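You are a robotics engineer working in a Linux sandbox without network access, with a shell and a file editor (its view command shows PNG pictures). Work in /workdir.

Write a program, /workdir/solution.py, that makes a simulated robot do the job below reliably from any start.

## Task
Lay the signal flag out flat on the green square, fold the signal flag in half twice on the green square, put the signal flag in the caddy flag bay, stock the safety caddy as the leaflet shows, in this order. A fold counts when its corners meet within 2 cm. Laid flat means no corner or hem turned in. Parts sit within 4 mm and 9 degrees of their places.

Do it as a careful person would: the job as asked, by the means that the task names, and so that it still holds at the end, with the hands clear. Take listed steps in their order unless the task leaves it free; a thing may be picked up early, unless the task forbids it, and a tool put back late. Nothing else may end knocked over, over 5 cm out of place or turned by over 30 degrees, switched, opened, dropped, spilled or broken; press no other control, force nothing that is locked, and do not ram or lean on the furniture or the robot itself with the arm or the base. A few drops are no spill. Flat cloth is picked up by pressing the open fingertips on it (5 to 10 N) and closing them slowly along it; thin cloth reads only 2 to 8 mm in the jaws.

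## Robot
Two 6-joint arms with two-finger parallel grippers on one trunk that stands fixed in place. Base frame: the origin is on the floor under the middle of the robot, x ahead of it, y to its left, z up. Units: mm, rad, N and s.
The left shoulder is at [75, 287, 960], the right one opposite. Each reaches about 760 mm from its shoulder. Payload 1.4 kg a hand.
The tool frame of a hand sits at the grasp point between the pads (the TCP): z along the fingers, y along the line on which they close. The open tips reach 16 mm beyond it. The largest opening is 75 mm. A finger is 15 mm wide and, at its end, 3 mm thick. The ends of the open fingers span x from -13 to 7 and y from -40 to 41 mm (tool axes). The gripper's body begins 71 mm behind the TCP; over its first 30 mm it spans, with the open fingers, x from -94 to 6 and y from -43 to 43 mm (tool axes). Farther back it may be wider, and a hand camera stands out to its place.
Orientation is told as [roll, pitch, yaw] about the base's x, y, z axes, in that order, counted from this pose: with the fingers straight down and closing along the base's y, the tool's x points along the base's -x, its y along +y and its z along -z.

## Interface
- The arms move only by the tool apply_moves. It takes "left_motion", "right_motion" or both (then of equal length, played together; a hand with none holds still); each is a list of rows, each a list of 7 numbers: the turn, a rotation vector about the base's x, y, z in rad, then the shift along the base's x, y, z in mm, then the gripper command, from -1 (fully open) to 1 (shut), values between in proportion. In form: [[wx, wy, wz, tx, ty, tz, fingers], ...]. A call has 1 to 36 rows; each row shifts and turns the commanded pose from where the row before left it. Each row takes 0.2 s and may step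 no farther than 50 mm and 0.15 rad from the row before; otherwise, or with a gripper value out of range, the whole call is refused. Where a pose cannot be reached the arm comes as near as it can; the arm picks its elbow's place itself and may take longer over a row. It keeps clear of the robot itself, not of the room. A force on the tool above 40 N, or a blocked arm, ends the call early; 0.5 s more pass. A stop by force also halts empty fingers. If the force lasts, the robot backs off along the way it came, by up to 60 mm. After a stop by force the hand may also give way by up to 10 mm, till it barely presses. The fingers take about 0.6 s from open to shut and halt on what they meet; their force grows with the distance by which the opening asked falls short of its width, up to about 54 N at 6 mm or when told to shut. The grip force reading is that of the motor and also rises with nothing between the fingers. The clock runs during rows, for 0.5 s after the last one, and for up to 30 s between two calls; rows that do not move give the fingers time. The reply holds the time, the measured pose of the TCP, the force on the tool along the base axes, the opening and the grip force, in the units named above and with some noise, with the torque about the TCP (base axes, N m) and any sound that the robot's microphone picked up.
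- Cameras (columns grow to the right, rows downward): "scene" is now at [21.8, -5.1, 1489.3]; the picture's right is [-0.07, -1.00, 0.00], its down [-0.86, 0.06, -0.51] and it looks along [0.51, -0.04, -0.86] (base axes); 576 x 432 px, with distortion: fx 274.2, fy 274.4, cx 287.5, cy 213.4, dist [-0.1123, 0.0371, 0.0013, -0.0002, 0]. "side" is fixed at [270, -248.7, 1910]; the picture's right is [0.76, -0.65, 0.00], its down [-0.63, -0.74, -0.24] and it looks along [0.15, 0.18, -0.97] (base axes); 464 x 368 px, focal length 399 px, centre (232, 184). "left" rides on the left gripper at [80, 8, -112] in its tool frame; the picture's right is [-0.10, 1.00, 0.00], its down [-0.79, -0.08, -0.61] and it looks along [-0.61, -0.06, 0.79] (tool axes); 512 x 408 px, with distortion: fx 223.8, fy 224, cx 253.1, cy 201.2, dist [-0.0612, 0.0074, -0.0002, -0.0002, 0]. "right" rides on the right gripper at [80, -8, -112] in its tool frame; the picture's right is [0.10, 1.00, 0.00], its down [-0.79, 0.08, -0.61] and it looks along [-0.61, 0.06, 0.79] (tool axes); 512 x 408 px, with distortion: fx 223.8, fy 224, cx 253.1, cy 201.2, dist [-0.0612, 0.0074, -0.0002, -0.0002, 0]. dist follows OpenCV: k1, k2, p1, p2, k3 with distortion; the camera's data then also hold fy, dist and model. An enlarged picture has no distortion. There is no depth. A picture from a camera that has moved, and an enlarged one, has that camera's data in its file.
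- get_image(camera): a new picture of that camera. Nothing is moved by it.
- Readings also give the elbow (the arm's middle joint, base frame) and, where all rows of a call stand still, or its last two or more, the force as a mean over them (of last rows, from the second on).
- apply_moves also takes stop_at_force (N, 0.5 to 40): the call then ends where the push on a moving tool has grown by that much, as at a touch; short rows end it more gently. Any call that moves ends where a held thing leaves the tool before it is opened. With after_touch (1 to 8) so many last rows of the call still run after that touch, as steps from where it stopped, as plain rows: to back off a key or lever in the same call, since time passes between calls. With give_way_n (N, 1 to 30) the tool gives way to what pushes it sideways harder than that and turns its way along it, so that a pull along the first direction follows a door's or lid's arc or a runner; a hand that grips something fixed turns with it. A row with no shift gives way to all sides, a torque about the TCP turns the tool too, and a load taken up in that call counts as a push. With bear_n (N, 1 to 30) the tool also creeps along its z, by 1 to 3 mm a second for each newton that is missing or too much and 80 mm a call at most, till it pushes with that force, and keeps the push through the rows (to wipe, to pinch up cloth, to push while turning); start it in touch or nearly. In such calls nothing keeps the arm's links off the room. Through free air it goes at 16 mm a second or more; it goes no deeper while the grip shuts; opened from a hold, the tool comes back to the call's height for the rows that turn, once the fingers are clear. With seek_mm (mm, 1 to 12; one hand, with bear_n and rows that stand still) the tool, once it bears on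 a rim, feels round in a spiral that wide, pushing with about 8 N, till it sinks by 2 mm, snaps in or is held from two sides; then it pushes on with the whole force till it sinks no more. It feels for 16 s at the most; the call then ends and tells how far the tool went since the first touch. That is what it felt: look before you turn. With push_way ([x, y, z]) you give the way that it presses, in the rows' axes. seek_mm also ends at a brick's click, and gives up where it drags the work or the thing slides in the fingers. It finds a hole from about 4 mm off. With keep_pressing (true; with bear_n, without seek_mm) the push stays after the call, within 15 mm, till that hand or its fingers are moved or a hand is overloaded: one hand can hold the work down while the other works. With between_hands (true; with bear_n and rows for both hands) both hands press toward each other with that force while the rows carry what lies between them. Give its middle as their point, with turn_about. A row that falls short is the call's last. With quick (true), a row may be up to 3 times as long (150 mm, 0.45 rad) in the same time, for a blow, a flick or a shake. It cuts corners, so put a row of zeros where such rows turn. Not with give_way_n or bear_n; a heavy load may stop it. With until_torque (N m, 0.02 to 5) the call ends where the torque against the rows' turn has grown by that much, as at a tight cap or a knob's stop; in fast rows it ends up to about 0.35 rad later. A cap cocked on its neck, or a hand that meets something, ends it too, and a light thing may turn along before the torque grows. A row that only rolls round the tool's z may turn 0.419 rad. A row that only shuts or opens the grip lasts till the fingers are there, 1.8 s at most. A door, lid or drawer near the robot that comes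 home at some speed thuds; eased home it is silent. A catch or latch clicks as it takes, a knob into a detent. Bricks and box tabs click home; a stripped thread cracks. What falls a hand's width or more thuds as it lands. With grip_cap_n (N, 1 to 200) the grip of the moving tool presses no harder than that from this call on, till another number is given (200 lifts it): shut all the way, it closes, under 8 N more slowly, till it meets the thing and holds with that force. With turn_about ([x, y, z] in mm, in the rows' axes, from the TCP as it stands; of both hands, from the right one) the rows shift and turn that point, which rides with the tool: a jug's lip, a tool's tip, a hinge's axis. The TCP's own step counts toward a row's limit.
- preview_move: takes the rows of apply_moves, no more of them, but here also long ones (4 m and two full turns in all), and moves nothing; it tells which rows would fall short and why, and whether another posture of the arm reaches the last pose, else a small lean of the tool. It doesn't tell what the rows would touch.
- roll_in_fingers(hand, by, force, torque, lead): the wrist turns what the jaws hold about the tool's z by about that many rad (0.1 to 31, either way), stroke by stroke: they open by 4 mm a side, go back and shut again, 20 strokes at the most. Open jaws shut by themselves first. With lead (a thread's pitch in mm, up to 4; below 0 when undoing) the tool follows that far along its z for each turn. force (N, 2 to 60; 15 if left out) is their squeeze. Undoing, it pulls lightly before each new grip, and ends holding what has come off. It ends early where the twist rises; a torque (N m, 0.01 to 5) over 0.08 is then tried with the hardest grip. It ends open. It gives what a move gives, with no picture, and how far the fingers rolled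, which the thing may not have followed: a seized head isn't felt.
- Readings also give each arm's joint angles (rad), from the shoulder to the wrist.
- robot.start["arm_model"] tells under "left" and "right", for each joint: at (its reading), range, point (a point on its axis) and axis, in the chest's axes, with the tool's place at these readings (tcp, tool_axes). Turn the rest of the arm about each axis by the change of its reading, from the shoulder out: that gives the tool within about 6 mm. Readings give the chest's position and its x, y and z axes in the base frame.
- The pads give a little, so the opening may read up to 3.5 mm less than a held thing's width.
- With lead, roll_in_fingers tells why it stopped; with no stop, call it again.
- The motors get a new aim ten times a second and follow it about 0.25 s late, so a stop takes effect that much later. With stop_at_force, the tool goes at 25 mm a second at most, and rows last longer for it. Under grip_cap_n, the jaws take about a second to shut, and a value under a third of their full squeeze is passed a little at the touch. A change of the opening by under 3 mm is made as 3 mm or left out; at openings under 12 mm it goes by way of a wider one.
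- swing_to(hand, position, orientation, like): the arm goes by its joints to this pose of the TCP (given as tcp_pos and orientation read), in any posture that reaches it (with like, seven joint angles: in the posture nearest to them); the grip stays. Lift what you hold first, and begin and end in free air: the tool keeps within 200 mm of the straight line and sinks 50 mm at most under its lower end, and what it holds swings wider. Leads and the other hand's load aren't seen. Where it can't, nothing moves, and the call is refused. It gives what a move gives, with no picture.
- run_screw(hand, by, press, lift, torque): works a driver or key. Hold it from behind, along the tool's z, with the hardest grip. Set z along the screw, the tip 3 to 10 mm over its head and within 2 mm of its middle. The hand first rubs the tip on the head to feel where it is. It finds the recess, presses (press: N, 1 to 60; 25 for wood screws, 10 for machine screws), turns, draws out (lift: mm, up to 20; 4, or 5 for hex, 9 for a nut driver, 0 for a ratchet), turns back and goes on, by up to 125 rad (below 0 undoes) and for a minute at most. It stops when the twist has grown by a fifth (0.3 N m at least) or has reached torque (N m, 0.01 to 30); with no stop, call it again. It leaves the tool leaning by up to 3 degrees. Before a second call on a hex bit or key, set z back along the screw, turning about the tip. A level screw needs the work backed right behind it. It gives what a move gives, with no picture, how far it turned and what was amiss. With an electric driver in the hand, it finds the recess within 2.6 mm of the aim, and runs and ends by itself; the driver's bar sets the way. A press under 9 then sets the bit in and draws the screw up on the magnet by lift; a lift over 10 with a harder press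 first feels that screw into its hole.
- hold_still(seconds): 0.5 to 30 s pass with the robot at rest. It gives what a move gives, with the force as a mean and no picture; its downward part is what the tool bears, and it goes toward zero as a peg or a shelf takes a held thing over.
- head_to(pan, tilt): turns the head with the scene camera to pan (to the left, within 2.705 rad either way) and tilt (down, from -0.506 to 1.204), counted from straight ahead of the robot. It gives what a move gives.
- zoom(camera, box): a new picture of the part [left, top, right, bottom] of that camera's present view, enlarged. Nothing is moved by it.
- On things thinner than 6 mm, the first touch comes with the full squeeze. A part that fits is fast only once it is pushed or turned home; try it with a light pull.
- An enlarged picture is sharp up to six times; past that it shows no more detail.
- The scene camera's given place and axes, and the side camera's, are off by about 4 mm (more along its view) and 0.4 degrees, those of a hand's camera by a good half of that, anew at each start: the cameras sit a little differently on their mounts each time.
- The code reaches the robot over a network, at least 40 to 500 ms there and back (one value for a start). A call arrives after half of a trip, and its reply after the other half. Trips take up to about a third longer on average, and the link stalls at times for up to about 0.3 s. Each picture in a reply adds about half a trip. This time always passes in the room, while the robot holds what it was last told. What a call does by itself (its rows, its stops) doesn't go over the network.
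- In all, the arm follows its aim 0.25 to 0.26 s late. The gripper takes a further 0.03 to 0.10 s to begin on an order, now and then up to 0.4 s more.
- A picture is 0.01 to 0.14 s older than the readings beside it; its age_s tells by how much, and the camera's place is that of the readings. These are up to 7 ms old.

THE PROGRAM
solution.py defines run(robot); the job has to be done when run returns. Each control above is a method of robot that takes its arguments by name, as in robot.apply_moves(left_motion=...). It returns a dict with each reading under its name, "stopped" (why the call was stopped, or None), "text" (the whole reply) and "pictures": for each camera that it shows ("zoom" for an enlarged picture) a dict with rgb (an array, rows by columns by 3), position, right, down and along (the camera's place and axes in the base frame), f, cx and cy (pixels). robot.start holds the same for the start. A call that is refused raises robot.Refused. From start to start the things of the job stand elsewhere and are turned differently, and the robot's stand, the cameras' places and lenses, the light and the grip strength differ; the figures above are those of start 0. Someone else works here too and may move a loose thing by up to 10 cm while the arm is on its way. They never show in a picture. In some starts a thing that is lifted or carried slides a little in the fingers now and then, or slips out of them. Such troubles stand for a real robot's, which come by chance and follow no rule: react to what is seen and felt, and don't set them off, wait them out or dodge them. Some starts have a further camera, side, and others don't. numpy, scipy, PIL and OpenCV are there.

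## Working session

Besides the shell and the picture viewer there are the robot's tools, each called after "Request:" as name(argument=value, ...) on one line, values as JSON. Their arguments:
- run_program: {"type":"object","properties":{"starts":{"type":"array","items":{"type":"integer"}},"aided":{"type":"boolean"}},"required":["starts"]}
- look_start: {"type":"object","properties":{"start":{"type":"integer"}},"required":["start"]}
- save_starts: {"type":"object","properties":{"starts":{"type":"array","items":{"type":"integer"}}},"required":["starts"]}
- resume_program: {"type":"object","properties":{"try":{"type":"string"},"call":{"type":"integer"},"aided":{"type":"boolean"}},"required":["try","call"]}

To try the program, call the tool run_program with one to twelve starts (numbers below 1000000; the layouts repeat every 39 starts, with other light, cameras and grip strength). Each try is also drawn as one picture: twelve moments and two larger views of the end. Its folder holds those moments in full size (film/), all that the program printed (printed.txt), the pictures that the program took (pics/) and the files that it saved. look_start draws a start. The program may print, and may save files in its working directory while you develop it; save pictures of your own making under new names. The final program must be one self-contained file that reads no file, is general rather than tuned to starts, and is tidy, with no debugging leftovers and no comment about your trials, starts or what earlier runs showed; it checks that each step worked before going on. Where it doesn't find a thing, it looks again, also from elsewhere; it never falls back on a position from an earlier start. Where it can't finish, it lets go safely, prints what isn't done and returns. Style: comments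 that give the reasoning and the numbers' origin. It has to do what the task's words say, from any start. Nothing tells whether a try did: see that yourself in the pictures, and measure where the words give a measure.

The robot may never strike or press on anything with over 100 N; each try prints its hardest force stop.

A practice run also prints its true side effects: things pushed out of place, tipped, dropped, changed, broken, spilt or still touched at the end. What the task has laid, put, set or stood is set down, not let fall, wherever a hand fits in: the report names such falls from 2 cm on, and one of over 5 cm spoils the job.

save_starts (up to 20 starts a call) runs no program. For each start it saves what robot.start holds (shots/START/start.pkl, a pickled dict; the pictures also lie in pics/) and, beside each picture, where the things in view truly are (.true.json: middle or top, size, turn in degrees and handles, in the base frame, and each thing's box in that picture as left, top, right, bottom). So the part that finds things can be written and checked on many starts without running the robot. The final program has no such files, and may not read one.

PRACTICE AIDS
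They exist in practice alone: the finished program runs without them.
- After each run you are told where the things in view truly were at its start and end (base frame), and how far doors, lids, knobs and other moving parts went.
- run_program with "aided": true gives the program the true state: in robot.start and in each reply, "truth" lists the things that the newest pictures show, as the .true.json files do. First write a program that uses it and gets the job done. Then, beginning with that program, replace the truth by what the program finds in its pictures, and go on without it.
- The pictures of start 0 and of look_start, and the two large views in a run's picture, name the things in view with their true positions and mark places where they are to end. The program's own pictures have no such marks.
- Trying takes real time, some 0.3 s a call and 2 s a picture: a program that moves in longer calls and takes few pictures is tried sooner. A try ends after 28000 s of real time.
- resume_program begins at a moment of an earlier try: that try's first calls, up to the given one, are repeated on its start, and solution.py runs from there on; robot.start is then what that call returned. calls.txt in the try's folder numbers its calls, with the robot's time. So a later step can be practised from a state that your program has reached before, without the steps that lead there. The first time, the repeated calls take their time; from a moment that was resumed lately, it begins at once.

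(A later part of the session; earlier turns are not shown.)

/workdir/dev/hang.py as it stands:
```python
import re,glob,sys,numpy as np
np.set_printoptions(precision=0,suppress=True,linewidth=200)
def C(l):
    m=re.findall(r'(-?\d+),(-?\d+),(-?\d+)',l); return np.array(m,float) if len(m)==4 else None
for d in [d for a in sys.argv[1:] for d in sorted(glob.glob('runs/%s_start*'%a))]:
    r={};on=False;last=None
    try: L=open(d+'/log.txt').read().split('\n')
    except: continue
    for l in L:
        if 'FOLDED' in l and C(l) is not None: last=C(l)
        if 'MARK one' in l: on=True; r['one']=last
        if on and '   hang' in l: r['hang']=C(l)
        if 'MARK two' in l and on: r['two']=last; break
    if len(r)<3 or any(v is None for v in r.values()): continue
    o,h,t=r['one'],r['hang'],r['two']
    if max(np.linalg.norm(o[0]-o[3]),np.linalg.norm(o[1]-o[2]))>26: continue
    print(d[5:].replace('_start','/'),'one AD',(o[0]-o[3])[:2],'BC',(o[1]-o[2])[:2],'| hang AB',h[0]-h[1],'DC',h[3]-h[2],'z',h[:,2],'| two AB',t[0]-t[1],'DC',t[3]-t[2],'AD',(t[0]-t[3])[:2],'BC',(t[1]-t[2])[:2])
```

```bash
cd /workdir && ls src dev tools && wc -l src/*.py && cat dev/e137.py && cat tools/b.sh
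```

```text
dev:
ad.py
base.py
cal.py
cam0.py
cloth.py
crop.py
det.py
devhead.py
e1.py
e10.py
e100.py
e101.py
e102.py
e103.py
e104.py
e105.py
e106.py
e107.py
e11.py
e110.py
e111.py
e12.py
e125.py
e126.py
e127.py
e128.py
e129.py
e13.py
e130.py
e131.py
e132.py
e134.py
e135.py
e136.py
e137.py
e14.py
e15.py
e16.py
e17.py
e18.py
e19.py
e2.py
e20.py
e21.py
e22.py
e23.py
e24.py
e25.py
e26.py
e27.py
e28.py
e29.py
e3.py
e30.py
e31.py
e32.py
e33.py
e34.py
e35.py
e36.py
e37.py
e38.py
e39.py
e4.py
e40.py
e41.py
e42.py
e43.py
e44.py
e45.py
e46.py
e47.py
e48.py
e49.py
e5.py
e50.py
e51.py
e52.py
e53.py
e54.py
e55.py
e56.py
e57.py
e58.py
e59.py
e6.py
e60.py
e61.py
e62.py
e63.py
e64.py
e65.py
e66.py
e67.py
e68.py
e69.py
e7.py
e70.py
e71.py
e72.py
e73.py
e74.py
e75.py
e76.py
e77.py
e78.py
e79.py
e8.py
e80.py
e81.py
e82.py
e83.py
e84.py
e85.py
e86.py
e87.py
e88.py
e89.py
e9.py
e90.py
e91.py
e92.py
e93.py
e94.py
e95.py
e96.py
e97.py
e98.py
e99.py
hang.py
k1.py
kept.py
kin0.py
lay.py
mock.py
n.py
off.py
old50.py
old50b.py
old50c.py
old50d.py
old60.py
old70.py
ov.py
pnp0.py
prof.py
prof2.py
pv.py
rect.py
reg2.py
src_v1
t1.py
t2.py
t3.py
t4.py
t_fall.py
t_meas.py
t_sv.py
tab.py
td.py
td2.py
td3.py
tips.py
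two.py

src:
00_head.py
10_geometry.py
20_arm.py
30_bench.py
40_flag.py
50_cloth.py
60_parts.py
70_stock.py
80_run.py

tools:
b.sh
last.sh
mm.py
mont.sh
st.py
two.py
    42 src/00_head.py
   294 src/10_geometry.py
   331 src/20_arm.py
   194 src/30_bench.py
   130 src/40_flag.py
   466 src/50_cloth.py
   165 src/60_parts.py
   609 src/70_stock.py
    57 src/80_run.py
  2288 total
_run=run
def run(robot):
    n=start_number(robot); r=Counted(robot); LOG('start',n)
    V.update(fly=4,bias=6,skew=-0.006,far=[-3,12][n%2],shake='xzy'[n//2%3],limit=620); LOG(V)
    try: _run(r); r.get_image(camera='scene')
    except SystemExit: LOG('LIMIT')
#!/bin/bash
# build a development solution: modules + the given experiment
cd /workdir; cat src/[0-8]*.py dev/devhead.py "$@" > solution.py; python3 -m py_compile solution.py
```

Request:
run_program(starts=[61,66,68,70,71,73,74,75,76,77,78,79], aided=true)

```text
start 61: the program ran to its end; ended at 905 s after 458 calls; force stops 0; side effects: none; picture: runs/137_start61/film.png
truly, at the start (base frame, mm): signal flag middle [416.0, 87.0, 743.0], its own corners [[239.0, 208.0, 740.0], [288.0, -84.0, 740.0], [473.0, 158.0, 741.0], [535.0, 280.0, 740.0]], 74% lying open; green square top [435.0, 65.0, 740.0], turned -90.0 degrees; caddy flag bay top [387.0, -285.0, 744.0], turned -90.0 degrees; signal horn middle [350.0, -522.0, 804.0], turned -11.0 degrees; flashlight middle [631.0, -485.0, 797.0], turned 121.0 degrees; spare plug tube middle [332.0, -616.0, 790.0], turned 92.0 degrees; shear pin tube middle [410.0, -460.0, 775.0], turned 160.0 degrees; large bung middle [574.0, -602.0, 782.0], turned -45.0 degrees; medium bung middle [361.0, -721.0, 776.0], turned -89.0 degrees; small bung middle [282.0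, -467.0, 770.0], turned -11.0 degrees; patch tub middle [579.0, -674.0, 778.0], turned -14.0 degrees; safety caddy middle [450.0, -285.0, 760.0], turned -90.0 degrees
truly, at the end (base frame, mm): signal flag middle [384.0, -306.0, 749.0], its own corners [[454.0, -237.0, 745.0], [452.0, -220.0, 746.0], [453.0, -217.0, 744.0], [442.0, -238.0, 752.0]], 19% lying open; green square top [435.0, 65.0, 740.0], turned -90.0 degrees; caddy flag bay top [387.0, -285.0, 744.0], turned -90.0 degrees; signal horn middle [571.0, -205.0, 808.0], turned -9.0 degrees; flashlight middle [571.0, -267.0, 801.0], turned 136.0 degrees; spare plug tube middle [571.0, -321.0, 794.0], turned -164.0 degrees; shear pin tube middle [571.0, -371.0, 779.0], turned 178.0 degrees; large bung middle [512.0, -203.0, 786.0], turned 13.0 degrees; medium bung middle [513.0, -262.0, 780.0], turned -45.0 degrees; small bung middle [512.0, -312.0, 774.0], turned 9.0 degrees; patch tub middle [512.0, -366.0, 782.0], turned -8.0 degrees
The flag is folded and stowed, and the caddy is stocked.

start 66: the program ran to its end; ended at 928 s after 447 calls; force stops 0; side effects: none; picture: runs/137_start66/film.png
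truly, at the start (base frame, mm): signal flag middle [401.0, 223.0, 743.0], its own corners [[284.0, 403.0, 740.0], [216.0, 115.0, 740.0], [481.0, 267.0, 741.0], [586.0, 354.0, 740.0]], 74% lying open; green square top [385.0, 165.0, 740.0], turned -90.0 degrees; caddy flag bay top [337.0, -185.0, 744.0], turned -90.0 degrees; signal horn middle [313.0, -487.0, 804.0], turned 1.0 degrees; flashlight middle [542.0, -432.0, 797.0], turned 81.0 degrees; spare plug tube middle [549.0, -370.0, 790.0], turned 86.0 degrees; shear pin tube middle [352.0, -424.0, 775.0], turned -158.0 degrees; large bung middle [376.0, -606.0, 782.0], turned 73.0 degrees; medium bung middle [440.0, -509.0, 776.0], turned 27.0 degrees; small bung middle [257.0, -458.0, 770.0], turned -151.0 degrees; patch tub middle [502.0, -604.0, 778.0], turned -61.0 degrees; safety caddy middle [400.0, -185.0, 760.0], turned -90.0 degrees
truly, at the end (base frame, mm): signal flag middle [331.0, -206.0, 748.0], its own corners [[399.0, -122.0, 745.0], [393.0, -117.0, 745.0], [395.0, -113.0, 744.0], [395.0, -132.0, 746.0]], 20% lying open; green square top [385.0, 165.0, 740.0], turned -90.0 degrees; caddy flag bay top [337.0, -185.0, 744.0], turned -90.0 degrees; signal horn middle [521.0, -105.0, 808.0], turned 171.0 degrees; flashlight middle [521.0, -168.0, 801.0], turned 106.0 degrees; spare plug tube middle [520.0, -221.0, 794.0], turned 39.0 degrees; shear pin tube middle [521.0, -272.0, 779.0], turned -134.0 degrees; large bung middle [462.0, -103.0, 786.0], turned 116.0 degrees; medium bung middle [462.0, -162.0, 780.0], turned 77.0 degrees; small bung middle [462.0, -211.0, 774.0], turned -132.0 degrees; patch tub middle [462.0, -267.0, 782.0], turned -45.0 degrees
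The flag is folded and stowed, and the caddy is stocked.

start 68: the program ran to its end; ended at 1058 s after 458 calls; force stops 0; side effects: none; picture: runs/137_start68/film.png
truly, at the start (base frame, mm): signal flag middle [466.0, 195.0, 743.0], its own corners [[293.0, 322.0, 740.0], [331.0, 28.0, 740.0], [526.0, 263.0, 741.0], [592.0, 383.0, 740.0]], 74% lying open; green square top [435.0, 165.0, 740.0], turned -90.0 degrees; caddy flag bay top [387.0, -185.0, 744.0], turned -90.0 degrees; signal horn middle [502.0, -597.0, 804.0], turned -79.0 degrees; flashlight middle [538.0, -432.0, 797.0], turned -15.0 degrees; spare plug tube middle [341.0, -483.0, 790.0], turned -92.0 degrees; shear pin tube middle [705.0, -326.0, 775.0], turned -165.0 degrees; large bung middle [391.0, -362.0, 782.0], turned -61.0 degrees; medium bung middle [417.0, -446.0, 776.0], turned -59.0 degrees; small bung middle [646.0, -424.0, 770.0], turned -49.0 degrees; patch tub middle [421.0, -537.0, 778.0], turned -16.0 degrees; safety caddy middle [450.0, -185.0, 760.0], turned -90.0 degrees
truly, at the end (base frame, mm): signal flag middle [379.0, -210.0, 748.0], its own corners [[439.0, -118.0, 745.0], [427.0, -120.0, 745.0], [437.0, -119.0, 744.0], [454.0, -143.0, 746.0]], 19% lying open; green square top [435.0, 165.0, 740.0], turned -90.0 degrees; caddy flag bay top [387.0, -185.0, 744.0], turned -90.0 degrees; signal horn middle [572.0, -105.0, 808.0], turned -72.0 degrees; flashlight middle [570.0, -167.0, 801.0], turned 13.0 degrees; spare plug tube middle [571.0, -221.0, 794.0], turned 7.0 degrees; shear pin tube middle [573.0, -271.0, 779.0], turned -170.0 degrees; large bung middle [514.0, -102.0, 786.0], turned -50.0 degrees; medium bung middle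 [513.0, -162.0, 780.0], turned -48.0 degrees; small bung middle [513.0, -210.0, 774.0], turned -27.0 degrees; patch tub middle [513.0, -268.0, 782.0], turned 10.0 degrees
The flag is folded and stowed, and the caddy is stocked.

start 70: the program ran to its end; ended at 1026 s after 459 calls; force stops 0; side effects: none; picture: runs/137_start70/film.png
truly, at the start (base frame, mm): signal flag middle [482.0, 201.0, 743.0], its own corners [[313.0, 333.0, 740.0], [343.0, 38.0, 740.0], [543.0, 268.0, 741.0], [613.0, 386.0, 740.0]], 74% lying open; green square top [435.0, 165.0, 740.0], turned -90.0 degrees; caddy flag bay top [387.0, -185.0, 744.0], turned -90.0 degrees; signal horn middle [351.0, -383.0, 804.0], turned 157.0 degrees; flashlight middle [505.0, -500.0, 797.0], turned -154.0 degrees; spare plug tube middle [250.0, -469.0, 790.0], turned -127.0 degrees; shear pin tube middle [482.0, -577.0, 775.0], turned -130.0 degrees; large bung middle [515.0, -373.0, 782.0], turned 38.0 degrees; medium bung middle [585.0, -489.0, 776.0], turned -87.0 degrees; small bung middle [261.0, -324.0, 770.0], turned -106.0 degrees; patch tub middle [327.0, -457.0, 778.0], turned -33.0 degrees; safety caddy middle [450.0, -185.0, 760.0], turned -90.0 degrees
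truly, at the end (base frame, mm): signal flag middle [383.0, -209.0, 748.0], its own corners [[442.0, -119.0, 745.0], [436.0, -120.0, 745.0], [443.0, -118.0, 744.0], [430.0, -122.0, 749.0]], 20% lying open; green square top [435.0, 165.0, 740.0], turned -90.0 degrees; caddy flag bay top [385.0, -187.0, 744.0], turned -90.0 degrees; signal horn middle [569.0, -105.0, 808.0], turned 140.0 degrees; flashlight middle [569.0, -168.0, 801.0], turned -123.0 degrees; spare plug tube middle [570.0, -222.0, 794.0], turned 1.0 degrees; shear pin tube middle [570.0, -271.0, 779.0], turned -95.0 degrees; large bung middle [510.0, -103.0, 786.0], turned 44.0 degrees; medium bung middle [510.0, -162.0, 780.0], turned -44.0 degrees; small bung middle [511.0, -213.0, 774.0], turned -128.0 degrees; patch tub middle [513.0, -267.0, 782.0], turned -10.0 degrees
The flag is folded and stowed, and the caddy is stocked.

start 71: the program ran to its end; ended at 1161 s after 507 calls; force stops 0; side effects: none; picture: runs/137_start71/film.png
truly, at the start (base frame, mm): signal flag middle [380.0, 145.0, 743.0], its own corners [[224.0, 293.0, 740.0], [225.0, -2.0, 740.0], [449.0, 205.0, 741.0], [528.0, 317.0, 740.0]], 74% lying open; green square top [385.0, 115.0, 740.0], turned -90.0 degrees; caddy flag bay top [337.0, -235.0, 744.0], turned -90.0 degrees; signal horn middle [657.0, -557.0, 804.0], turned -41.0 degrees; flashlight middle [401.0, -438.0, 797.0], turned -144.0 degrees; spare plug tube middle [399.0, -543.0, 790.0], turned 88.0 degrees; shear pin tube middle [276.0, -623.0, 775.0], turned 173.0 degrees; large bung middle [642.0, -411.0, 782.0], turned -158.0 degrees; medium bung middle [588.0, -477.0, 776.0], turned 46.0 degrees; small bung middle [328.0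, -426.0, 770.0], turned -68.0 degrees; patch tub middle [462.0, -548.0, 778.0], turned 156.0 degrees; safety caddy middle [400.0, -235.0, 760.0], turned -90.0 degrees
truly, at the end (base frame, mm): signal flag middle [334.0, -259.0, 749.0], its own corners [[399.0, -175.0, 747.0], [387.0, -169.0, 745.0], [394.0, -166.0, 744.0], [402.0, -184.0, 747.0]], 20% lying open; green square top [385.0, 115.0, 740.0], turned -90.0 degrees; caddy flag bay top [336.0, -236.0, 744.0], turned -90.0 degrees; signal horn middle [520.0, -155.0, 808.0], turned -51.0 degrees; flashlight middle [521.0, -216.0, 801.0], turned -111.0 degrees; spare plug tube middle [521.0, -271.0, 794.0], turned 57.0 degrees; shear pin tube middle [523.0, -321.0, 779.0], turned -127.0 degrees; large bung middle [461.0, -153.0, 786.0], turned -116.0 degrees; medium bung middle [463.0, -212.0, 780.0], turned 48.0 degrees; small bung middle [461.0, -262.0, 774.0], turned -62.0 degrees; patch tub middle [462.0, -318.0, 782.0], turned 178.0 degrees
The flag is folded and stowed, and the caddy is stocked.

start 73: the program ran to its end; ended at 950 s after 456 calls; force stops 0; side effects: none; picture: runs/137_start73/film.png
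truly, at the start (base frame, mm): signal flag middle [369.0, 252.0, 743.0], its own corners [[189.0, 368.0, 740.0], [245.0, 78.0, 740.0], [425.0, 324.0, 741.0], [483.0, 447.0, 740.0]], 74% lying open; green square top [385.0, 215.0, 740.0], turned -90.0 degrees; caddy flag bay top [337.0, -135.0, 744.0], turned -90.0 degrees; signal horn middle [512.0, -326.0, 804.0], turned 87.0 degrees; flashlight middle [468.0, -401.0, 797.0], turned 48.0 degrees; spare plug tube middle [225.0, -456.0, 790.0], turned 48.0 degrees; shear pin tube middle [251.0, -289.0, 775.0], turned -61.0 degrees; large bung middle [443.0, -321.0, 782.0], turned 125.0 degrees; medium bung middle [364.0, -344.0, 776.0], turned -127.0 degrees; small bung middle [634.0, -437.0, 770.0], turned -80.0 degrees; patch tub middle [387.0, -460.0, 778.0], turned 106.0 degrees; safety caddy middle [400.0, -135.0, 760.0], turned -90.0 degrees
truly, at the end (base frame, mm): signal flag middle [331.0, -172.0, 750.0], its own corners [[387.0, -79.0, 746.0], [367.0, -86.0, 745.0], [396.0, -94.0, 744.0], [395.0, -90.0, 748.0]], 17% lying open; green square top [385.0, 215.0, 740.0], turned -90.0 degrees; caddy flag bay top [337.0, -135.0, 744.0], turned -90.0 degrees; signal horn middle [521.0, -57.0, 808.0], turned -174.0 degrees; flashlight middle [521.0, -118.0, 801.0], turned 83.0 degrees; spare plug tube middle [521.0, -172.0, 794.0], turned 32.0 degrees; shear pin tube middle [522.0, -221.0, 779.0], turned -85.0 degrees; large bung middle [462.0, -53.0, 786.0], turned 127.0 degrees; medium bung middle [462.0, -112.0, 780.0], turned -102.0 degrees; small bung middle [462.0, -162.0, 774.0], turned -45.0 degrees; patch tub middle [462.0, -216.0, 782.0], turned 121.0 degrees
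The flag is folded and stowed, and the caddy is stocked.

start 74: the program ran to its end; ended at 1037 s after 506 calls; force stops 0; side effects: none; picture: runs/137_start74/film.png
truly, at the start (base frame, mm): signal flag middle [464.0, 234.0, 743.0], its own corners [[277.0, 337.0, 740.0], [352.0, 52.0, 740.0], [514.0, 310.0, 741.0], [565.0, 436.0, 740.0]], 74% lying open; green square top [435.0, 215.0, 740.0], turned -90.0 degrees; caddy flag bay top [387.0, -135.0, 744.0], turned -90.0 degrees; signal horn middle [346.0, -308.0, 804.0], turned 46.0 degrees; flashlight middle [516.0, -314.0, 797.0], turned -124.0 degrees; spare plug tube middle [364.0, -481.0, 790.0], turned 81.0 degrees; shear pin tube middle [323.0, -371.0, 775.0], turned 170.0 degrees; large bung middle [623.0, -389.0, 782.0], turned -80.0 degrees; medium bung middle [263.0, -352.0, 776.0], turned 45.0 degrees; small bung middle [341.0, -427.0, 770.0], turned 166.0 degrees; patch tub middle [614.0, -311.0, 778.0], turned -62.0 degrees; safety caddy middle [450.0, -135.0, 760.0], turned -90.0 degrees
truly, at the end (base frame, mm): signal flag middle [378.0, -163.0, 750.0], its own corners [[427.0, -76.0, 745.0], [443.0, -84.0, 746.0], [442.0, -75.0, 744.0], [429.0, -85.0, 752.0]], 19% lying open; green square top [435.0, 215.0, 740.0], turned -90.0 degrees; caddy flag bay top [387.0, -135.0, 744.0], turned -90.0 degrees; signal horn middle [571.0, -56.0, 808.0], turned -4.0 degrees; flashlight middle [572.0, -118.0, 801.0], turned -110.0 degrees; spare plug tube middle [571.0, -170.0, 794.0], turned 173.0 degrees; shear pin tube middle [572.0, -221.0, 779.0], turned -162.0 degrees; large bung middle [514.0, -53.0, 786.0], turned -37.0 degrees; medium bung middle [514.0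, -110.0, 780.0], turned 93.0 degrees; small bung middle [514.0, -160.0, 774.0], turned -146.0 degrees; patch tub middle [512.0, -217.0, 782.0], turned -85.0 degrees
The flag is folded and stowed, and the caddy is stocked.

start 75: the program ran to its end; ended at 482 s after 202 calls; force stops 0; side effects: none; picture: runs/137_start75/film.png
truly, at the start (base frame, mm): signal flag middle [459.0, 140.0, 743.0], its own corners [[284.0, 266.0, 740.0], [326.0, -28.0, 740.0], [517.0, 210.0, 741.0], [583.0, 330.0, 740.0]], 74% lying open; green square top [435.0, 165.0, 740.0], turned -90.0 degrees; caddy flag bay top [387.0, -185.0, 744.0], turned -90.0 degrees; signal horn middle [678.0, -438.0, 804.0], turned -123.0 degrees; flashlight middle [489.0, -398.0, 797.0], turned 167.0 degrees; spare plug tube middle [479.0, -482.0, 790.0], turned 152.0 degrees; shear pin tube middle [494.0, -546.0, 775.0], turned 180.0 degrees; large bung middle [581.0, -504.0, 782.0], turned 153.0 degrees; medium bung middle [402.0, -410.0, 776.0], turned 71.0 degrees; small bung middle [616.0, -355.0, 770.0], turned -137.0 degrees; patch tub middle [552.0, -359.0, 778.0], turned 1.0 degrees; safety caddy middle [450.0, -185.0, 760.0], turned -90.0 degrees
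truly, at the end (base frame, mm): signal flag middle [457.0, 177.0, 742.0], its own corners [[350.0, 369.0, 740.0], [336.0, -5.0, 740.0], [567.0, -14.0, 740.0], [580.0, 358.0, 740.0]], 76% lying open; green square top [435.0, 165.0, 740.0], turned -90.0 degrees; caddy flag bay top [387.0, -185.0, 744.0], turned -90.0 degrees; signal horn middle [678.0, -438.0, 804.0], turned -123.0 degrees; flashlight middle [489.0, -398.0, 797.0], turned 167.0 degrees; spare plug tube middle [479.0, -482.0, 790.0], turned 152.0 degrees; shear pin tube middle [494.0, -546.0, 775.0], turned 180.0 degrees; large bung middle [581.0, -504.0, 782.0], turned 153.0 degrees; medium bung middle [402.0, -410.0, 776.0], turned 71.0 degrees; small bung middle [616.0, -355.0, 770.0], turned -137.0 degrees; patch tub middle [552.0, -359.0, 778.0], turned 1.0 degrees
Stopped: the flag was not found. Not done: fold the flag once; fold the flag again; put the flag in its bay; put the flashlight in; put the signal horn in; put the shear pin tube in; put the spare plug tube in; put the large bung in; put the medium bung in; put the small bung in; put the patch tub in.

start 76: the program ran to its end; ended at 977 s after 473 calls; force stops 0; side effects: none; picture: runs/137_start76/film.png
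truly, at the start (base frame, mm): signal flag middle [406.0, 260.0, 743.0], its own corners [[235.0, 389.0, 740.0], [270.0, 95.0, 740.0], [467.0, 328.0, 741.0], [534.0, 447.0, 740.0]], 74% lying open; green square top [385.0, 265.0, 740.0], turned -90.0 degrees; caddy flag bay top [337.0, -85.0, 744.0], turned -90.0 degrees; signal horn middle [482.0, -289.0, 804.0], turned -137.0 degrees; flashlight middle [652.0, -356.0, 797.0], turned -157.0 degrees; spare plug tube middle [368.0, -279.0, 790.0], turned 168.0 degrees; shear pin tube middle [451.0, -427.0, 775.0], turned -179.0 degrees; large bung middle [411.0, -373.0, 782.0], turned -32.0 degrees; medium bung middle [301.0, -327.0, 776.0], turned 107.0 degrees; small bung middle [568.0, -257.0, 770.0], turned 139.0 degrees; patch tub middle [240.0, -245.0, 778.0], turned 155.0 degrees; safety caddy middle [400.0, -85.0, 760.0], turned -90.0 degrees
truly, at the end (base frame, mm): signal flag middle [334.0, -107.0, 749.0], its own corners [[398.0, -20.0, 749.0], [397.0, -18.0, 745.0], [398.0, -17.0, 744.0], [398.0, -34.0, 748.0]], 20% lying open; green square top [385.0, 265.0, 740.0], turned -90.0 degrees; caddy flag bay top [337.0, -85.0, 744.0], turned -90.0 degrees; signal horn middle [522.0, -4.0, 808.0], turned -173.0 degrees; flashlight middle [522.0, -67.0, 801.0], turned -128.0 degrees; spare plug tube middle [521.0, -120.0, 794.0], turned -106.0 degrees; shear pin tube middle [521.0, -170.0, 779.0], turned -145.0 degrees; large bung middle [462.0, -2.0, 786.0], turned 8.0 degrees; medium bung middle [463.0, -61.0, 780.0], turned 107.0 degrees; small bung middle [463.0, -111.0, 774.0], turned 154.0 degrees; patch tub middle [463.0, -168.0, 782.0], turned 156.0 degrees
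The flag is folded and stowed, and the caddy is stocked.

start 77: the program ran to its end; ended at 1059 s after 447 calls; force stops 0; side effects: none; picture: runs/137_start77/film.png
truly, at the start (base frame, mm): signal flag middle [485.0, 274.0, 743.0], its own corners [[395.0, 468.0, 740.0], [287.0, 192.0, 740.0], [570.0, 306.0, 741.0], [686.0, 378.0, 740.0]], 74% lying open; green square top [435.0, 215.0, 740.0], turned -90.0 degrees; caddy flag bay top [387.0, -135.0, 744.0], turned -90.0 degrees; signal horn middle [590.0, -352.0, 804.0], turned 1.0 degrees; flashlight middle [312.0, -361.0, 797.0], turned 53.0 degrees; spare plug tube middle [413.0, -376.0, 790.0], turned 176.0 degrees; shear pin tube middle [309.0, -501.0, 775.0], turned 123.0 degrees; large bung middle [426.0, -321.0, 782.0], turned 100.0 degrees; medium bung middle [643.0, -463.0, 776.0], turned 128.0 degrees; small bung middle [557.0, -462.0, 770.0], turned 67.0 degrees; patch tub middle [522.0, -331.0, 778.0], turned 1.0 degrees; safety caddy middle [450.0, -135.0, 760.0], turned -90.0 degrees
truly, at the end (base frame, mm): signal flag middle [388.0, -160.0, 750.0], its own corners [[463.0, -90.0, 747.0], [454.0, -74.0, 744.0], [465.0, -87.0, 744.0], [461.0, -96.0, 747.0]], 20% lying open; green square top [435.0, 215.0, 740.0], turned -90.0 degrees; caddy flag bay top [387.0, -135.0, 744.0], turned -90.0 degrees; signal horn middle [572.0, -56.0, 808.0], turned -3.0 degrees; flashlight middle [571.0, -118.0, 801.0], turned 102.0 degrees; spare plug tube middle [572.0, -170.0, 794.0], turned -118.0 degrees; shear pin tube middle [573.0, -220.0, 779.0], turned 176.0 degrees; large bung middle [514.0, -51.0, 786.0], turned 133.0 degrees; medium bung middle [513.0, -111.0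, 780.0], turned 168.0 degrees; small bung middle [512.0, -162.0, 774.0], turned 107.0 degrees; patch tub middle [514.0, -218.0, 782.0], turned -6.0 degrees
The flag is folded and stowed, and the caddy is stocked.

start 78: the program ran to its end; ended at 1284 s after 621 calls; force stops 0; side effects: none; picture: runs/137_start78/film.png
truly, at the start (base frame, mm): signal flag middle [485.0, 176.0, 743.0], its own corners [[326.0, 320.0, 740.0], [334.0, 25.0, 740.0], [550.0, 239.0, 741.0], [629.0, 351.0, 740.0]], 74% lying open; green square top [485.0, 215.0, 740.0], turned -90.0 degrees; caddy flag bay top [437.0, -135.0, 744.0], turned -90.0 degrees; signal horn middle [485.0, -342.0, 804.0], turned 43.0 degrees; flashlight middle [572.0, -547.0, 797.0], turned 57.0 degrees; spare plug tube middle [487.0, -420.0, 790.0], turned -137.0 degrees; shear pin tube middle [365.0, -455.0, 775.0], turned -53.0 degrees; large bung middle [425.0, -474.0, 782.0], turned 18.0 degrees; medium bung middle [553.0, -440.0, 776.0], turned -125.0 degrees; small bung middle [420.0, -359.0, 770.0], turned -109.0 degrees; patch tub middle [360.0, -324.0, 778.0], turned -177.0 degrees; safety caddy middle [500.0, -135.0, 760.0], turned -90.0 degrees
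truly, at the end (base frame, mm): signal flag middle [430.0, -157.0, 749.0], its own corners [[483.0, -64.0, 747.0], [492.0, -67.0, 744.0], [491.0, -63.0, 744.0], [480.0, -81.0, 751.0]], 20% lying open; green square top [485.0, 215.0, 740.0], turned -90.0 degrees; caddy flag bay top [437.0, -135.0, 744.0], turned -90.0 degrees; signal horn middle [621.0, -55.0, 808.0], turned 15.0 degrees; flashlight middle [621.0, -117.0, 801.0], turned 100.0 degrees; spare plug tube middle [622.0, -172.0, 794.0], turned 157.0 degrees; shear pin tube middle [623.0, -220.0, 779.0], turned -16.0 degrees; large bung middle [563.0, -53.0, 786.0], turned 71.0 degrees; medium bung middle [562.0, -112.0, 780.0], turned -85.0 degrees; small bung middle [420.0, -359.0, 770.0], turned -109.0 degrees; patch tub middle [360.0, -324.0, 778.0], turned -177.0 degrees; safety caddy middle [500.0, -135.0, 760.0], turned -90.0 degrees

start 79: the program ran to its end; ended at 1014 s after 470 calls; force stops 0; side effects: none; picture: runs/137_start79/film.png
truly, at the start (base frame, mm): signal flag middle [489.0, 249.0, 743.0], its own corners [[344.0, 408.0, 740.0], [324.0, 111.0, 740.0], [559.0, 306.0, 741.0], [649.0, 409.0, 740.0]], 73% lying open; green square top [435.0, 265.0, 740.0], turned -90.0 degrees; caddy flag bay top [387.0, -85.0, 744.0], turned -90.0 degrees; signal horn middle [485.0, -509.0, 804.0], turned 178.0 degrees; flashlight middle [275.0, -406.0, 797.0], turned 103.0 degrees; spare plug tube middle [461.0, -387.0, 790.0], turned 80.0 degrees; shear pin tube middle [460.0, -247.0, 775.0], turned -164.0 degrees; large bung middle [327.0, -320.0, 782.0], turned -122.0 degrees; medium bung middle [579.0, -302.0, 776.0], turned 136.0 degrees; small bung middle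 [466.0, -294.0, 770.0], turned 91.0 degrees; patch tub middle [374.0, -451.0, 778.0], turned 118.0 degrees; safety caddy middle [450.0, -85.0, 760.0], turned -90.0 degrees
truly, at the end (base frame, mm): signal flag middle [377.0, -119.0, 750.0], its own corners [[409.0, -15.0, 744.0], [435.0, -42.0, 745.0], [445.0, -38.0, 744.0], [416.0, -30.0, 749.0]], 19% lying open; green square top [435.0, 265.0, 740.0], turned -90.0 degrees; caddy flag bay top [387.0, -85.0, 744.0], turned -90.0 degrees; signal horn middle [572.0, -6.0, 808.0], turned 174.0 degrees; flashlight middle [572.0, -67.0, 801.0], turned -179.0 degrees; spare plug tube middle [571.0, -121.0, 794.0], turned 160.0 degrees; shear pin tube middle [571.0, -171.0, 779.0], turned -165.0 degrees; large bung middle [513.0, -3.0, 786.0], turned -97.0 degrees; medium bung middle [512.0, -61.0, 780.0], turned 159.0 degrees; small bung middle [514.0, -111.0, 774.0], turned 115.0 degrees; patch tub middle [512.0, -167.0, 782.0], turned -177.0 degrees
The flag is folded and stowed, and the caddy is stocked.
```

```bash
cd /workdir && python3 dev/hang.py 137; python3 dev/reg2.py 137; for s in 61 66 68 70 71 73 74 75 76 77 78 79; do echo == $s; grep -E "shake|FOLDED|BAY|AGAIN|FAILED|LIMIT" runs/137_start$s/log.txt | cut -c1-260; done
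```

```text
137/61 one AD [ 9. -4.] BC [7. 9.] | hang AB [-3.  5. 16.] DC [-12.  54.  20.] z [62. 46. 46. 66.] | two AB [ -3. -10.   0.] DC [-24.  -9.   6.] AD [12.  2.] BC [-9.  3.]
137/66 one AD [5. 3.] BC [1. 3.] | hang AB [-8.  9.  6.] DC [-23.  37.   7.] z [59. 53. 56. 63.] | two AB [ 3. -8.  0.] DC [-18.  -7.   2.] AD [13.  2.] BC [-8.  3.]
137/68 one AD [-1.  7.] BC [2. 6.] | hang AB [10.  2.  6.] DC [ 5. 32. 24.] z [54. 48. 47. 71.] | two AB [13. -2.  0.] DC [  5. -13.   1.] AD [-4. 15.] BC [-12.   4.]
137/70 one AD [-3.  2.] BC [-3.  4.] | hang AB [-7.  4. -2.] DC [-26.  30.   3.] z [47. 49. 48. 51.] | two AB [2. 2. 0.] DC [-19.   3.   6.] AD [10.  2.] BC [-11.   3.]
137/71 one AD [-6.  6.] BC [0. 4.] | hang AB [4. 3. 6.] DC [-3. 30. 13.] z [48. 42. 42. 55.] | two AB [ 9. -4.  2.] DC [-4. -5.  3.] AD [1. 4.] BC [-12.   3.]
137/73 one AD [-5.  3.] BC [-4.  4.] | hang AB [ 4. 13. -2.] DC [-3. 31. 11.] z [42. 44. 46. 57.] | two AB [18.  6.  1.] DC [-9.  9.  4.] AD [-3.  9.] BC [-30.  12.]
137/74 one AD [-3.  1.] BC [3. 9.] | hang AB [-6. 12.  3.] DC [-24.  44.  11.] z [53. 50. 51. 62.] | two AB [-9.  4.  0.] DC [-26.   0.   8.] AD [4. 5.] BC [-13.   1.]
137/76 one AD [4. 3.] BC [-1. -1.] | hang AB [ 2. 11.  5.] DC [-14.  19.  12.] z [48. 43. 48. 60.] | two AB [ 4. -1.  4.] DC [-13.  -5.   4.] AD [5. 9.] BC [-12.   5.]
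137/77 one AD [0. 0.] BC [-4.  1.] | hang AB [-3.  0.  9.] DC [-5. 43.  6.] z [52. 43. 52. 58.] | two AB [  7. -10.   2.] DC [-16.   5.   2.] AD [2. 3.] BC [-21.  18.]
137/78 one AD [ 6. 13.] BC [6. 6.] | hang AB [-12.   5.   0.] DC [-26.  40.  19.] z [46. 46. 45. 64.] | two AB [-11.   5.   2.] DC [-20. -12.   8.] AD [ 4. 18.] BC [-5.  1.]
137/79 one AD [-4.  7.] BC [-1.  4.] | hang AB [-26.  12. -22.] DC [-37.  53. -13.] z [41. 63. 68. 55.] | two AB [-19.  32.  -1.] DC [-24.  17.   0.] AD [-10.  17.] BC [-15.   2.]
137/61 yaw -4.6 pred [ -0.8  -3.8 -13.2 -19.5] got [ -3. -24. -10.  -9.] diff [ -2.2 -20.2   3.2  10.5] [-29. -20. -19. -32.] [-14.  21.  24. -17.] [-29. -20. -19. -32.] [-14.  21.  24. -17.]
137/66 yaw 0.5 pred [ -3.7  -7.7  -9.5 -15.4] got [  3. -18.  -8.  -7.] diff [  6.7 -10.3   1.5   8.4] [-22. -21. -21. -23.] [-22.  26.  26. -24.] [-22. -21. -21. -23.] [-22.  26.  26. -24.]
137/68 yaw 1.2 pred [ -3.4  -0.4  -6.8 -19.8] got [ 13.   5.  -2. -13.] diff [16.4  5.4  4.8  6.8] [-24. -23. -26. -19.] [-21.  29.  29. -25.] [-24. -23. -26. -19.] [-21.  29.  29. -25.]
137/70 yaw 0.8 pred [ -5.1  -5.1 -10.8 -16.9] got [  2. -19.   2.   3.] diff [  7.1 -13.9  12.8  19.9] [-35. -23. -23. -38.] [-14.  21.  21. -13.] [-35. -23. -23. -38.] [-14.  21.  21. -13.]
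137/71 yaw -2.9 pred [ -5.8   0.3  -8.7 -18.4] got [ 9. -4. -4. -5.] diff [14.8 -4.3  4.7 13.4] [-32. -23. -25. -30.] [-11.  23.  23. -13.] [-32. -23. -25. -30.] [-11.  23.  23. -13.]
137/73 yaw 0.7 pred [ -0.7   0.4  -7.8 -14.9] got [18. -9.  6.  9.] diff [18.7 -9.4 13.8 23.9] [-25. -16. -15. -22.] [-19.  29.  29. -22.] [-25. -16. -15. -22.] [-19.  29.  29. -22.]
137/74 yaw -3.8 pred [-11.   -5.5  -8.1 -18. ] got [ -9. -26.   4.   0.] diff [  2.  -20.5  12.1  18. ] [-31. -23. -23. -29.] [-11.  19.  21. -14.] [-31. -23. -23. -29.] [-11.  19.  21. -14.]
137/76 yaw -1.4 pred [ -4.5  -9.4 -14.1 -16.2] got [  4. -13.  -1.  -5.] diff [ 8.5 -3.6 13.1 11.2] [-31. -22. -23. -31.] [-18.  26.  24. -19.] [-31. -22. -23. -31.] [-18.  26.  24. -19.]
137/77 yaw 0.4 pred [  5.5   1.5 -13.8 -14.8] got [  7. -16. -10.   5.] diff [  1.5 -17.5   3.8  19.8] [-30. -27. -28. -35.] [-21.  23.  23. -21.] [-30. -27. -28. -35.] [-21.  23.  23. -21.]
137/78 yaw 4.2 pred [ -3.1  -3.6  -6.5 -24.5] got [-11. -20.   5. -12.] diff [ -7.9 -16.4  11.5  12.5] [-28. -23. -25. -28.] [-19.  22.  22. -21.] [-28. -23. -25. -28.] [-19.  22.  22. -21.]
137/79 yaw 2.3 pred [ -9.1  -6.2  -2.6 -13.8] got [-19. -24.  32.  17.] diff [ -9.9 -17.8  34.6  30.8] [-35. -27. -27. -33.] [-19.  19.  19. -20.] [-35. -27. -27. -33.] [-19.  19.  19. -20.]
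mean diff [  5.1 -11.7  10.5  15.9] sd [9.  7.8 8.8 6.9] sd got [10.5  9.  11.2  8.9] [array([1.3, 6.3]), array([  1.4, -10.3]), array([ 2.6, 25.3]), array([ 2.3, 38.9])]
== 61
   0 #0 {'fly': 4, 'bias': 6, 'skew': -0.006, 'far': -3, 'shake': 'y', 'limit': 620}
 981 #171 FOLDED [383.  81.  -3.] [137. 375.] 464,250,0 436,-110,0 429,-119,1 455,254,13 top 15 open 0.45 {'AD': 16, 'BC': 11, 'AB': 360, 'DC': 373, 'AC': 370, 'BD': 364}
1281 #194    shaken 425,77,64 433,75,50 437,58,50 423,109,70 top 232 open 0.06 Bw 7 Cw 10
1390 #202 FOLDED [346. -37.   5.] [135. 165.] 395,42,1 398,52,1 407,49,0 383,40,6 top 37 open 0.21 {'AD': 13, 'BC': 10, 'AB': 10, 'DC': 26, 'AC': 14, 'BD': 20}
1597 #224 BAY 454,-237,5 452,-220,6 453,-217,4 442,-238,12 top 30 open 0.19 {'AD': 14, 'BC': 4, 'AB': 17, 'DC': 25, 'AC': 20, 'BD': 21}
== 66
   0 #0 {'fly': 4, 'bias': 6, 'skew': -0.006, 'far': 12, 'shake': 'z', 'limit': 620}
 796 #161 FOLDED [380. 184.   1.] [139. 376.] 444,374,0 451,-3,0 450,-6,0 439,371,1 top 14 open 0.47 {'AD': 6, 'BC': 3, 'AB': 377, 'DC': 377, 'AC': 380, 'BD': 374}
1051 #184    shaken 448,183,62 454,174,56 461,155,62 436,199,66 top 233 open 0.08 Bw 0 Cw -6
1154 #192 FOLDED [293.  68.  -5.] [139. 168.] 362,142,1 359,150,1 367,147,0 349,140,2 top 24 open 0.22 {'AD': 13, 'BC': 9, 'AB': 9, 'DC': 19, 'AC': 7, 'BD': 14}
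1336 #214 BAY 400,-121,5 394,-116,5 396,-112,4 396,-131,6 top 28 open 0.20 {'AD': 11, 'BC': 5, 'AB': 8, 'DC': 19, 'AC': 10, 'BD': 15}
== 68
   0 #0 {'fly': 4, 'bias': 6, 'skew': -0.006, 'far': 12, 'shake': 'y', 'limit': 620}
 992 #171 FOLDED [376. 175.   1.] [138. 375.] 435,368,0 446,-9,0 444,-15,1 436,361,1 top 12 open 0.47 {'AD': 7, 'BC': 6, 'AB': 377, 'DC': 376, 'AC': 383, 'BD': 370}
1261 #194    shaken 451,186,58 440,185,51 446,175,52 448,210,74 top 215 open 0.06 Bw -11 Cw -6
1417 #202 FOLDED [337.  72.  -1.] [126. 162.] 401,152,1 388,154,1 400,150,0 405,137,1 top 25 open 0.20 {'AD': 16, 'BC': 13, 'AB': 13, 'DC': 14, 'AC': 2, 'BD': 24}
1636 #224 BAY 442,-120,5 430,-122,5 440,-121,4 457,-145,6 top 33 open 0.19 {'AD': 29, 'BC': 10, 'AB': 12, 'DC': 29, 'AC': 2, 'BD': 35}
== 70
   0 #0 {'fly': 4, 'bias': 6, 'skew': -0.006, 'far': 12, 'shake': 'x', 'limit': 620}
 816 #171 FOLDED [378. 179.   1.] [140. 375.] 438,366,0 448,-4,0 451,-8,1 441,364,6 top 17 open 0.48 {'AD': 7, 'BC': 5, 'AB': 370, 'DC': 372, 'AC': 374, 'BD': 368}
1096 #194    shaken 436,192,48 441,190,50 452,176,49 421,204,51 top 221 open 0.07 Bw 1 Cw -2
1231 #202 FOLDED [330.  70.  -1.] [141. 166.] 390,153,1 388,151,1 399,148,0 380,151,6 top 27 open 0.22 {'AD': 11, 'BC': 11, 'AB': 3, 'DC': 20, 'AC': 10, 'BD': 9}
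1427 #224 BAY 444,-116,5 438,-117,5 445,-115,4 433,-119,9 top 30 open 0.20 {'AD': 12, 'BC': 7, 'AB': 6, 'DC': 14, 'AC': 2, 'BD': 7}
== 71
   0 #0 {'fly': 4, 'bias': 6, 'skew': -0.006, 'far': -3, 'shake': 'z', 'limit': 620}
 930 #163 FOLDED [383. 126.  -2.] [141. 375.] 453,312,0 440,-64,0 440,-68,1 459,306,1 top 16 open 0.48 {'AD': 9, 'BC': 4, 'AB': 376, 'DC': 374, 'AC': 380, 'BD': 370}
1207 #186    shaken 440,130,52 434,125,45 446,111,48 436,139,58 top 228 open 0.07 Bw -7 Cw -2
1334 #194 FOLDED [305.  13.   1.] [138. 162.] 362,100,3 353,104,1 365,101,0 361,96,3 top 31 open 0.21 {'AD': 4, 'BC': 12, 'AB': 10, 'DC': 7, 'AC': 4, 'BD': 11}
1549 #216 BAY 397,-177,7 386,-171,5 393,-168,4 400,-186,7 top 30 open 0.20 {'AD': 9, 'BC': 8, 'AB': 13, 'DC': 20, 'AC': 10, 'BD': 21}
1853 #374 AGAIN medium bung
2012 #402 AGAIN medium bung
2049 #420 AGAIN medium bung
== 73
   0 #0 {'fly': 4, 'bias': 6, 'skew': -0.006, 'far': -3, 'shake': 'y', 'limit': 620}
 957 #183 FOLDED [380. 226.   1.] [138. 374.] 440,417,1 445,42,0 449,38,1 445,414,3 top 10 open 0.48 {'AD': 6, 'BC': 6, 'AB': 375, 'DC': 376, 'AC': 379, 'BD': 372}
1267 #206    shaken 431,237,45 424,222,46 442,217,49 433,246,56 top 232 open 0.07 Bw -3 Cw 15
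1398 #214 FOLDED [307. 122.  -3.] [126. 157.] 356,205,1 338,199,0 368,187,0 359,196,4 top 35 open 0.20 {'AD': 10, 'BC': 32, 'AB': 19, 'DC': 13, 'AC': 22, 'BD': 22}
1620 #236 BAY 388,-78,6 368,-85,5 397,-93,4 396,-89,8 top 38 open 0.17 {'AD': 14, 'BC': 30, 'AB': 21, 'DC': 6, 'AC': 18, 'BD': 28}
== 74
   0 #0 {'fly': 4, 'bias': 6, 'skew': -0.006, 'far': 12, 'shake': 'y', 'limit': 620}
1111 #210 FOLDED [394. 233.  -4.] [139. 363.] 466,406,0 454,58,0 451,49,0 469,405,9 top 23 open 0.45 {'AD': 10, 'BC': 9, 'AB': 348, 'DC': 356, 'AC': 357, 'BD': 347}
1483 #233    shaken 446,252,53 451,230,51 463,209,55 434,258,59 top 221 open 0.07 Bw -16 Cw -30
1591 #241 FOLDED [330. 117.  -2.] [138. 158.] 383,193,1 392,189,1 405,188,0 379,188,8 top 41 open 0.20 {'AD': 9, 'BC': 13, 'AB': 10, 'DC': 27, 'AC': 23, 'BD': 15}
1762 #263 BAY 425,-81,5 440,-89,7 440,-80,4 427,-90,12 top 35 open 0.19 {'AD': 12, 'BC': 9, 'AB': 17, 'DC': 18, 'AC': 15, 'BD': 14}
== 75
   0 #0 {'fly': 4, 'bias': 6, 'skew': -0.006, 'far': -3, 'shake': 'x', 'limit': 620}
 791 #169 FOLDED [437. 178.  -2.] [227. 368.] 339,372,0 320,-3,0 546,-13,0 546,365,0 top 16 open 0.73 {'AD': 207, 'BC': 226, 'AB': 376, 'DC': 378, 'AC': 438, 'BD': 432}
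 858 #182 FOLDED [369. 180.  -3.] [229. 368.] 260,370,0 242,-4,0 472,-18,0 486,359,0 top 15 open 0.78 {'AD': 226, 'BC': 230, 'AB': 374, 'DC': 377, 'AC': 443, 'BD': 437}
 939 #201 FAILED Failed('the flag was not found') 
== 76
   0 #0 {'fly': 4, 'bias': 6, 'skew': -0.006, 'far': 12, 'shake': 'x', 'limit': 620}
 933 #172 FOLDED [379. 277.  -1.] [148. 373.] 451,462,7 446,84,0 447,85,0 447,459,6 top 14 open 0.50 {'AD': 5, 'BC': 1, 'AB': 378, 'DC': 374, 'AC': 377, 'BD': 375}
1188 #195    shaken 438,286,50 436,276,44 449,271,49 434,290,61 top 228 open 0.06 Bw -8 Cw -2
1312 #203 FOLDED [286. 162.   3.] [146. 165.] 346,250,5 342,251,1 354,246,0 341,241,4 top 37 open 0.22 {'AD': 10, 'BC': 13, 'AB': 6, 'DC': 14, 'AC': 10, 'BD': 10}
1519 #225 BAY 402,-24,9 401,-22,5 402,-21,4 401,-38,8 top 39 open 0.20 {'AD': 14, 'BC': 2, 'AB': 5, 'DC': 17, 'AC': 6, 'BD': 16}
== 77
   0 #0 {'fly': 4, 'bias': 6, 'skew': -0.006, 'far': -3, 'shake': 'z', 'limit': 620}
 817 #162 FOLDED [381. 229.  -0.] [139. 375.] 448,414,0 445,40,0 449,39,1 448,414,1 top 11 open 0.47 {'AD': 1, 'BC': 4, 'AB': 374, 'DC': 375, 'AC': 375, 'BD': 374}
1056 #185    shaken 420,224,56 424,224,48 430,195,58 426,245,63 top 226 open 0.07 Bw 3 Cw 17
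1181 #193 FOLDED [348. 107.   1.] [136. 170.] 402,187,2 395,197,0 416,179,0 400,184,2 top 26 open 0.22 {'AD': 4, 'BC': 28, 'AB': 12, 'DC': 17, 'AC': 16, 'BD': 14}
1394 #215 BAY 465,-93,7 455,-77,4 467,-90,4 463,-99,7 top 36 open 0.20 {'AD': 6, 'BC': 18, 'AB': 19, 'DC': 10, 'AC': 5, 'BD': 24}
== 78
   0 #0 {'fly': 4, 'bias': 6, 'skew': -0.006, 'far': -3, 'shake': 'x', 'limit': 620}
1000 #208 FOLDED [385. 227.   3.] [138. 375.] 434,427,0 465,50,0 459,44,1 428,414,8 top 13 open 0.46 {'AD': 16, 'BC': 9, 'AB': 378, 'DC': 371, 'AC': 384, 'BD': 366}
1207 #231    shaken 429,237,46 441,230,47 444,227,47 415,266,65 top 224 open 0.07 Bw 7 Cw 9
1322 #239 FOLDED [391. 114.   1.] [139. 164.] 435,208,3 446,203,1 451,202,0 431,190,8 top 29 open 0.22 {'AD': 19, 'BC': 5, 'AB': 12, 'DC': 25, 'AC': 17, 'BD': 21}
1504 #261 BAY 484,-64,7 492,-67,4 492,-63,4 480,-81,11 top 30 open 0.20 {'AD': 18, 'BC': 4, 'AB': 9, 'DC': 23, 'AC': 9, 'BD': 20}
1930 #457 AGAIN spare plug tube
1980 #467 AGAIN spare plug tube
2094 #487 AGAIN spare plug tube
2209 #514 AGAIN spare plug tube
2343 #608 AGAIN small bung
2404 #621 LIMIT
== 79
   0 #0 {'fly': 4, 'bias': 6, 'skew': -0.006, 'far': 12, 'shake': 'x', 'limit': 620}
 819 #168 FOLDED [381. 273.   1.] [144. 372.] 427,475,0 451,97,0 452,93,1 431,468,4 top 18 open 0.46 {'AD': 9, 'BC': 4, 'AB': 379, 'DC': 376, 'AC': 383, 'BD': 372}
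1148 #191    shaken 429,293,43 455,273,65 468,249,71 431,303,57 top 221 open 0.07 Bw 29 Cw 46
1254 #199 FOLDED [335. 170.  -0.] [147. 162.] 378,261,0 397,229,1 412,227,0 388,244,0 top 35 open 0.21 {'AD': 20, 'BC': 15, 'AB': 37, 'DC': 29, 'AC': 48, 'BD': 18}
1476 #221 BAY 410,-16,4 436,-43,5 445,-39,4 417,-31,9 top 42 open 0.19 {'AD': 17, 'BC': 10, 'AB': 37, 'DC': 30, 'AC': 42, 'BD': 23}
```

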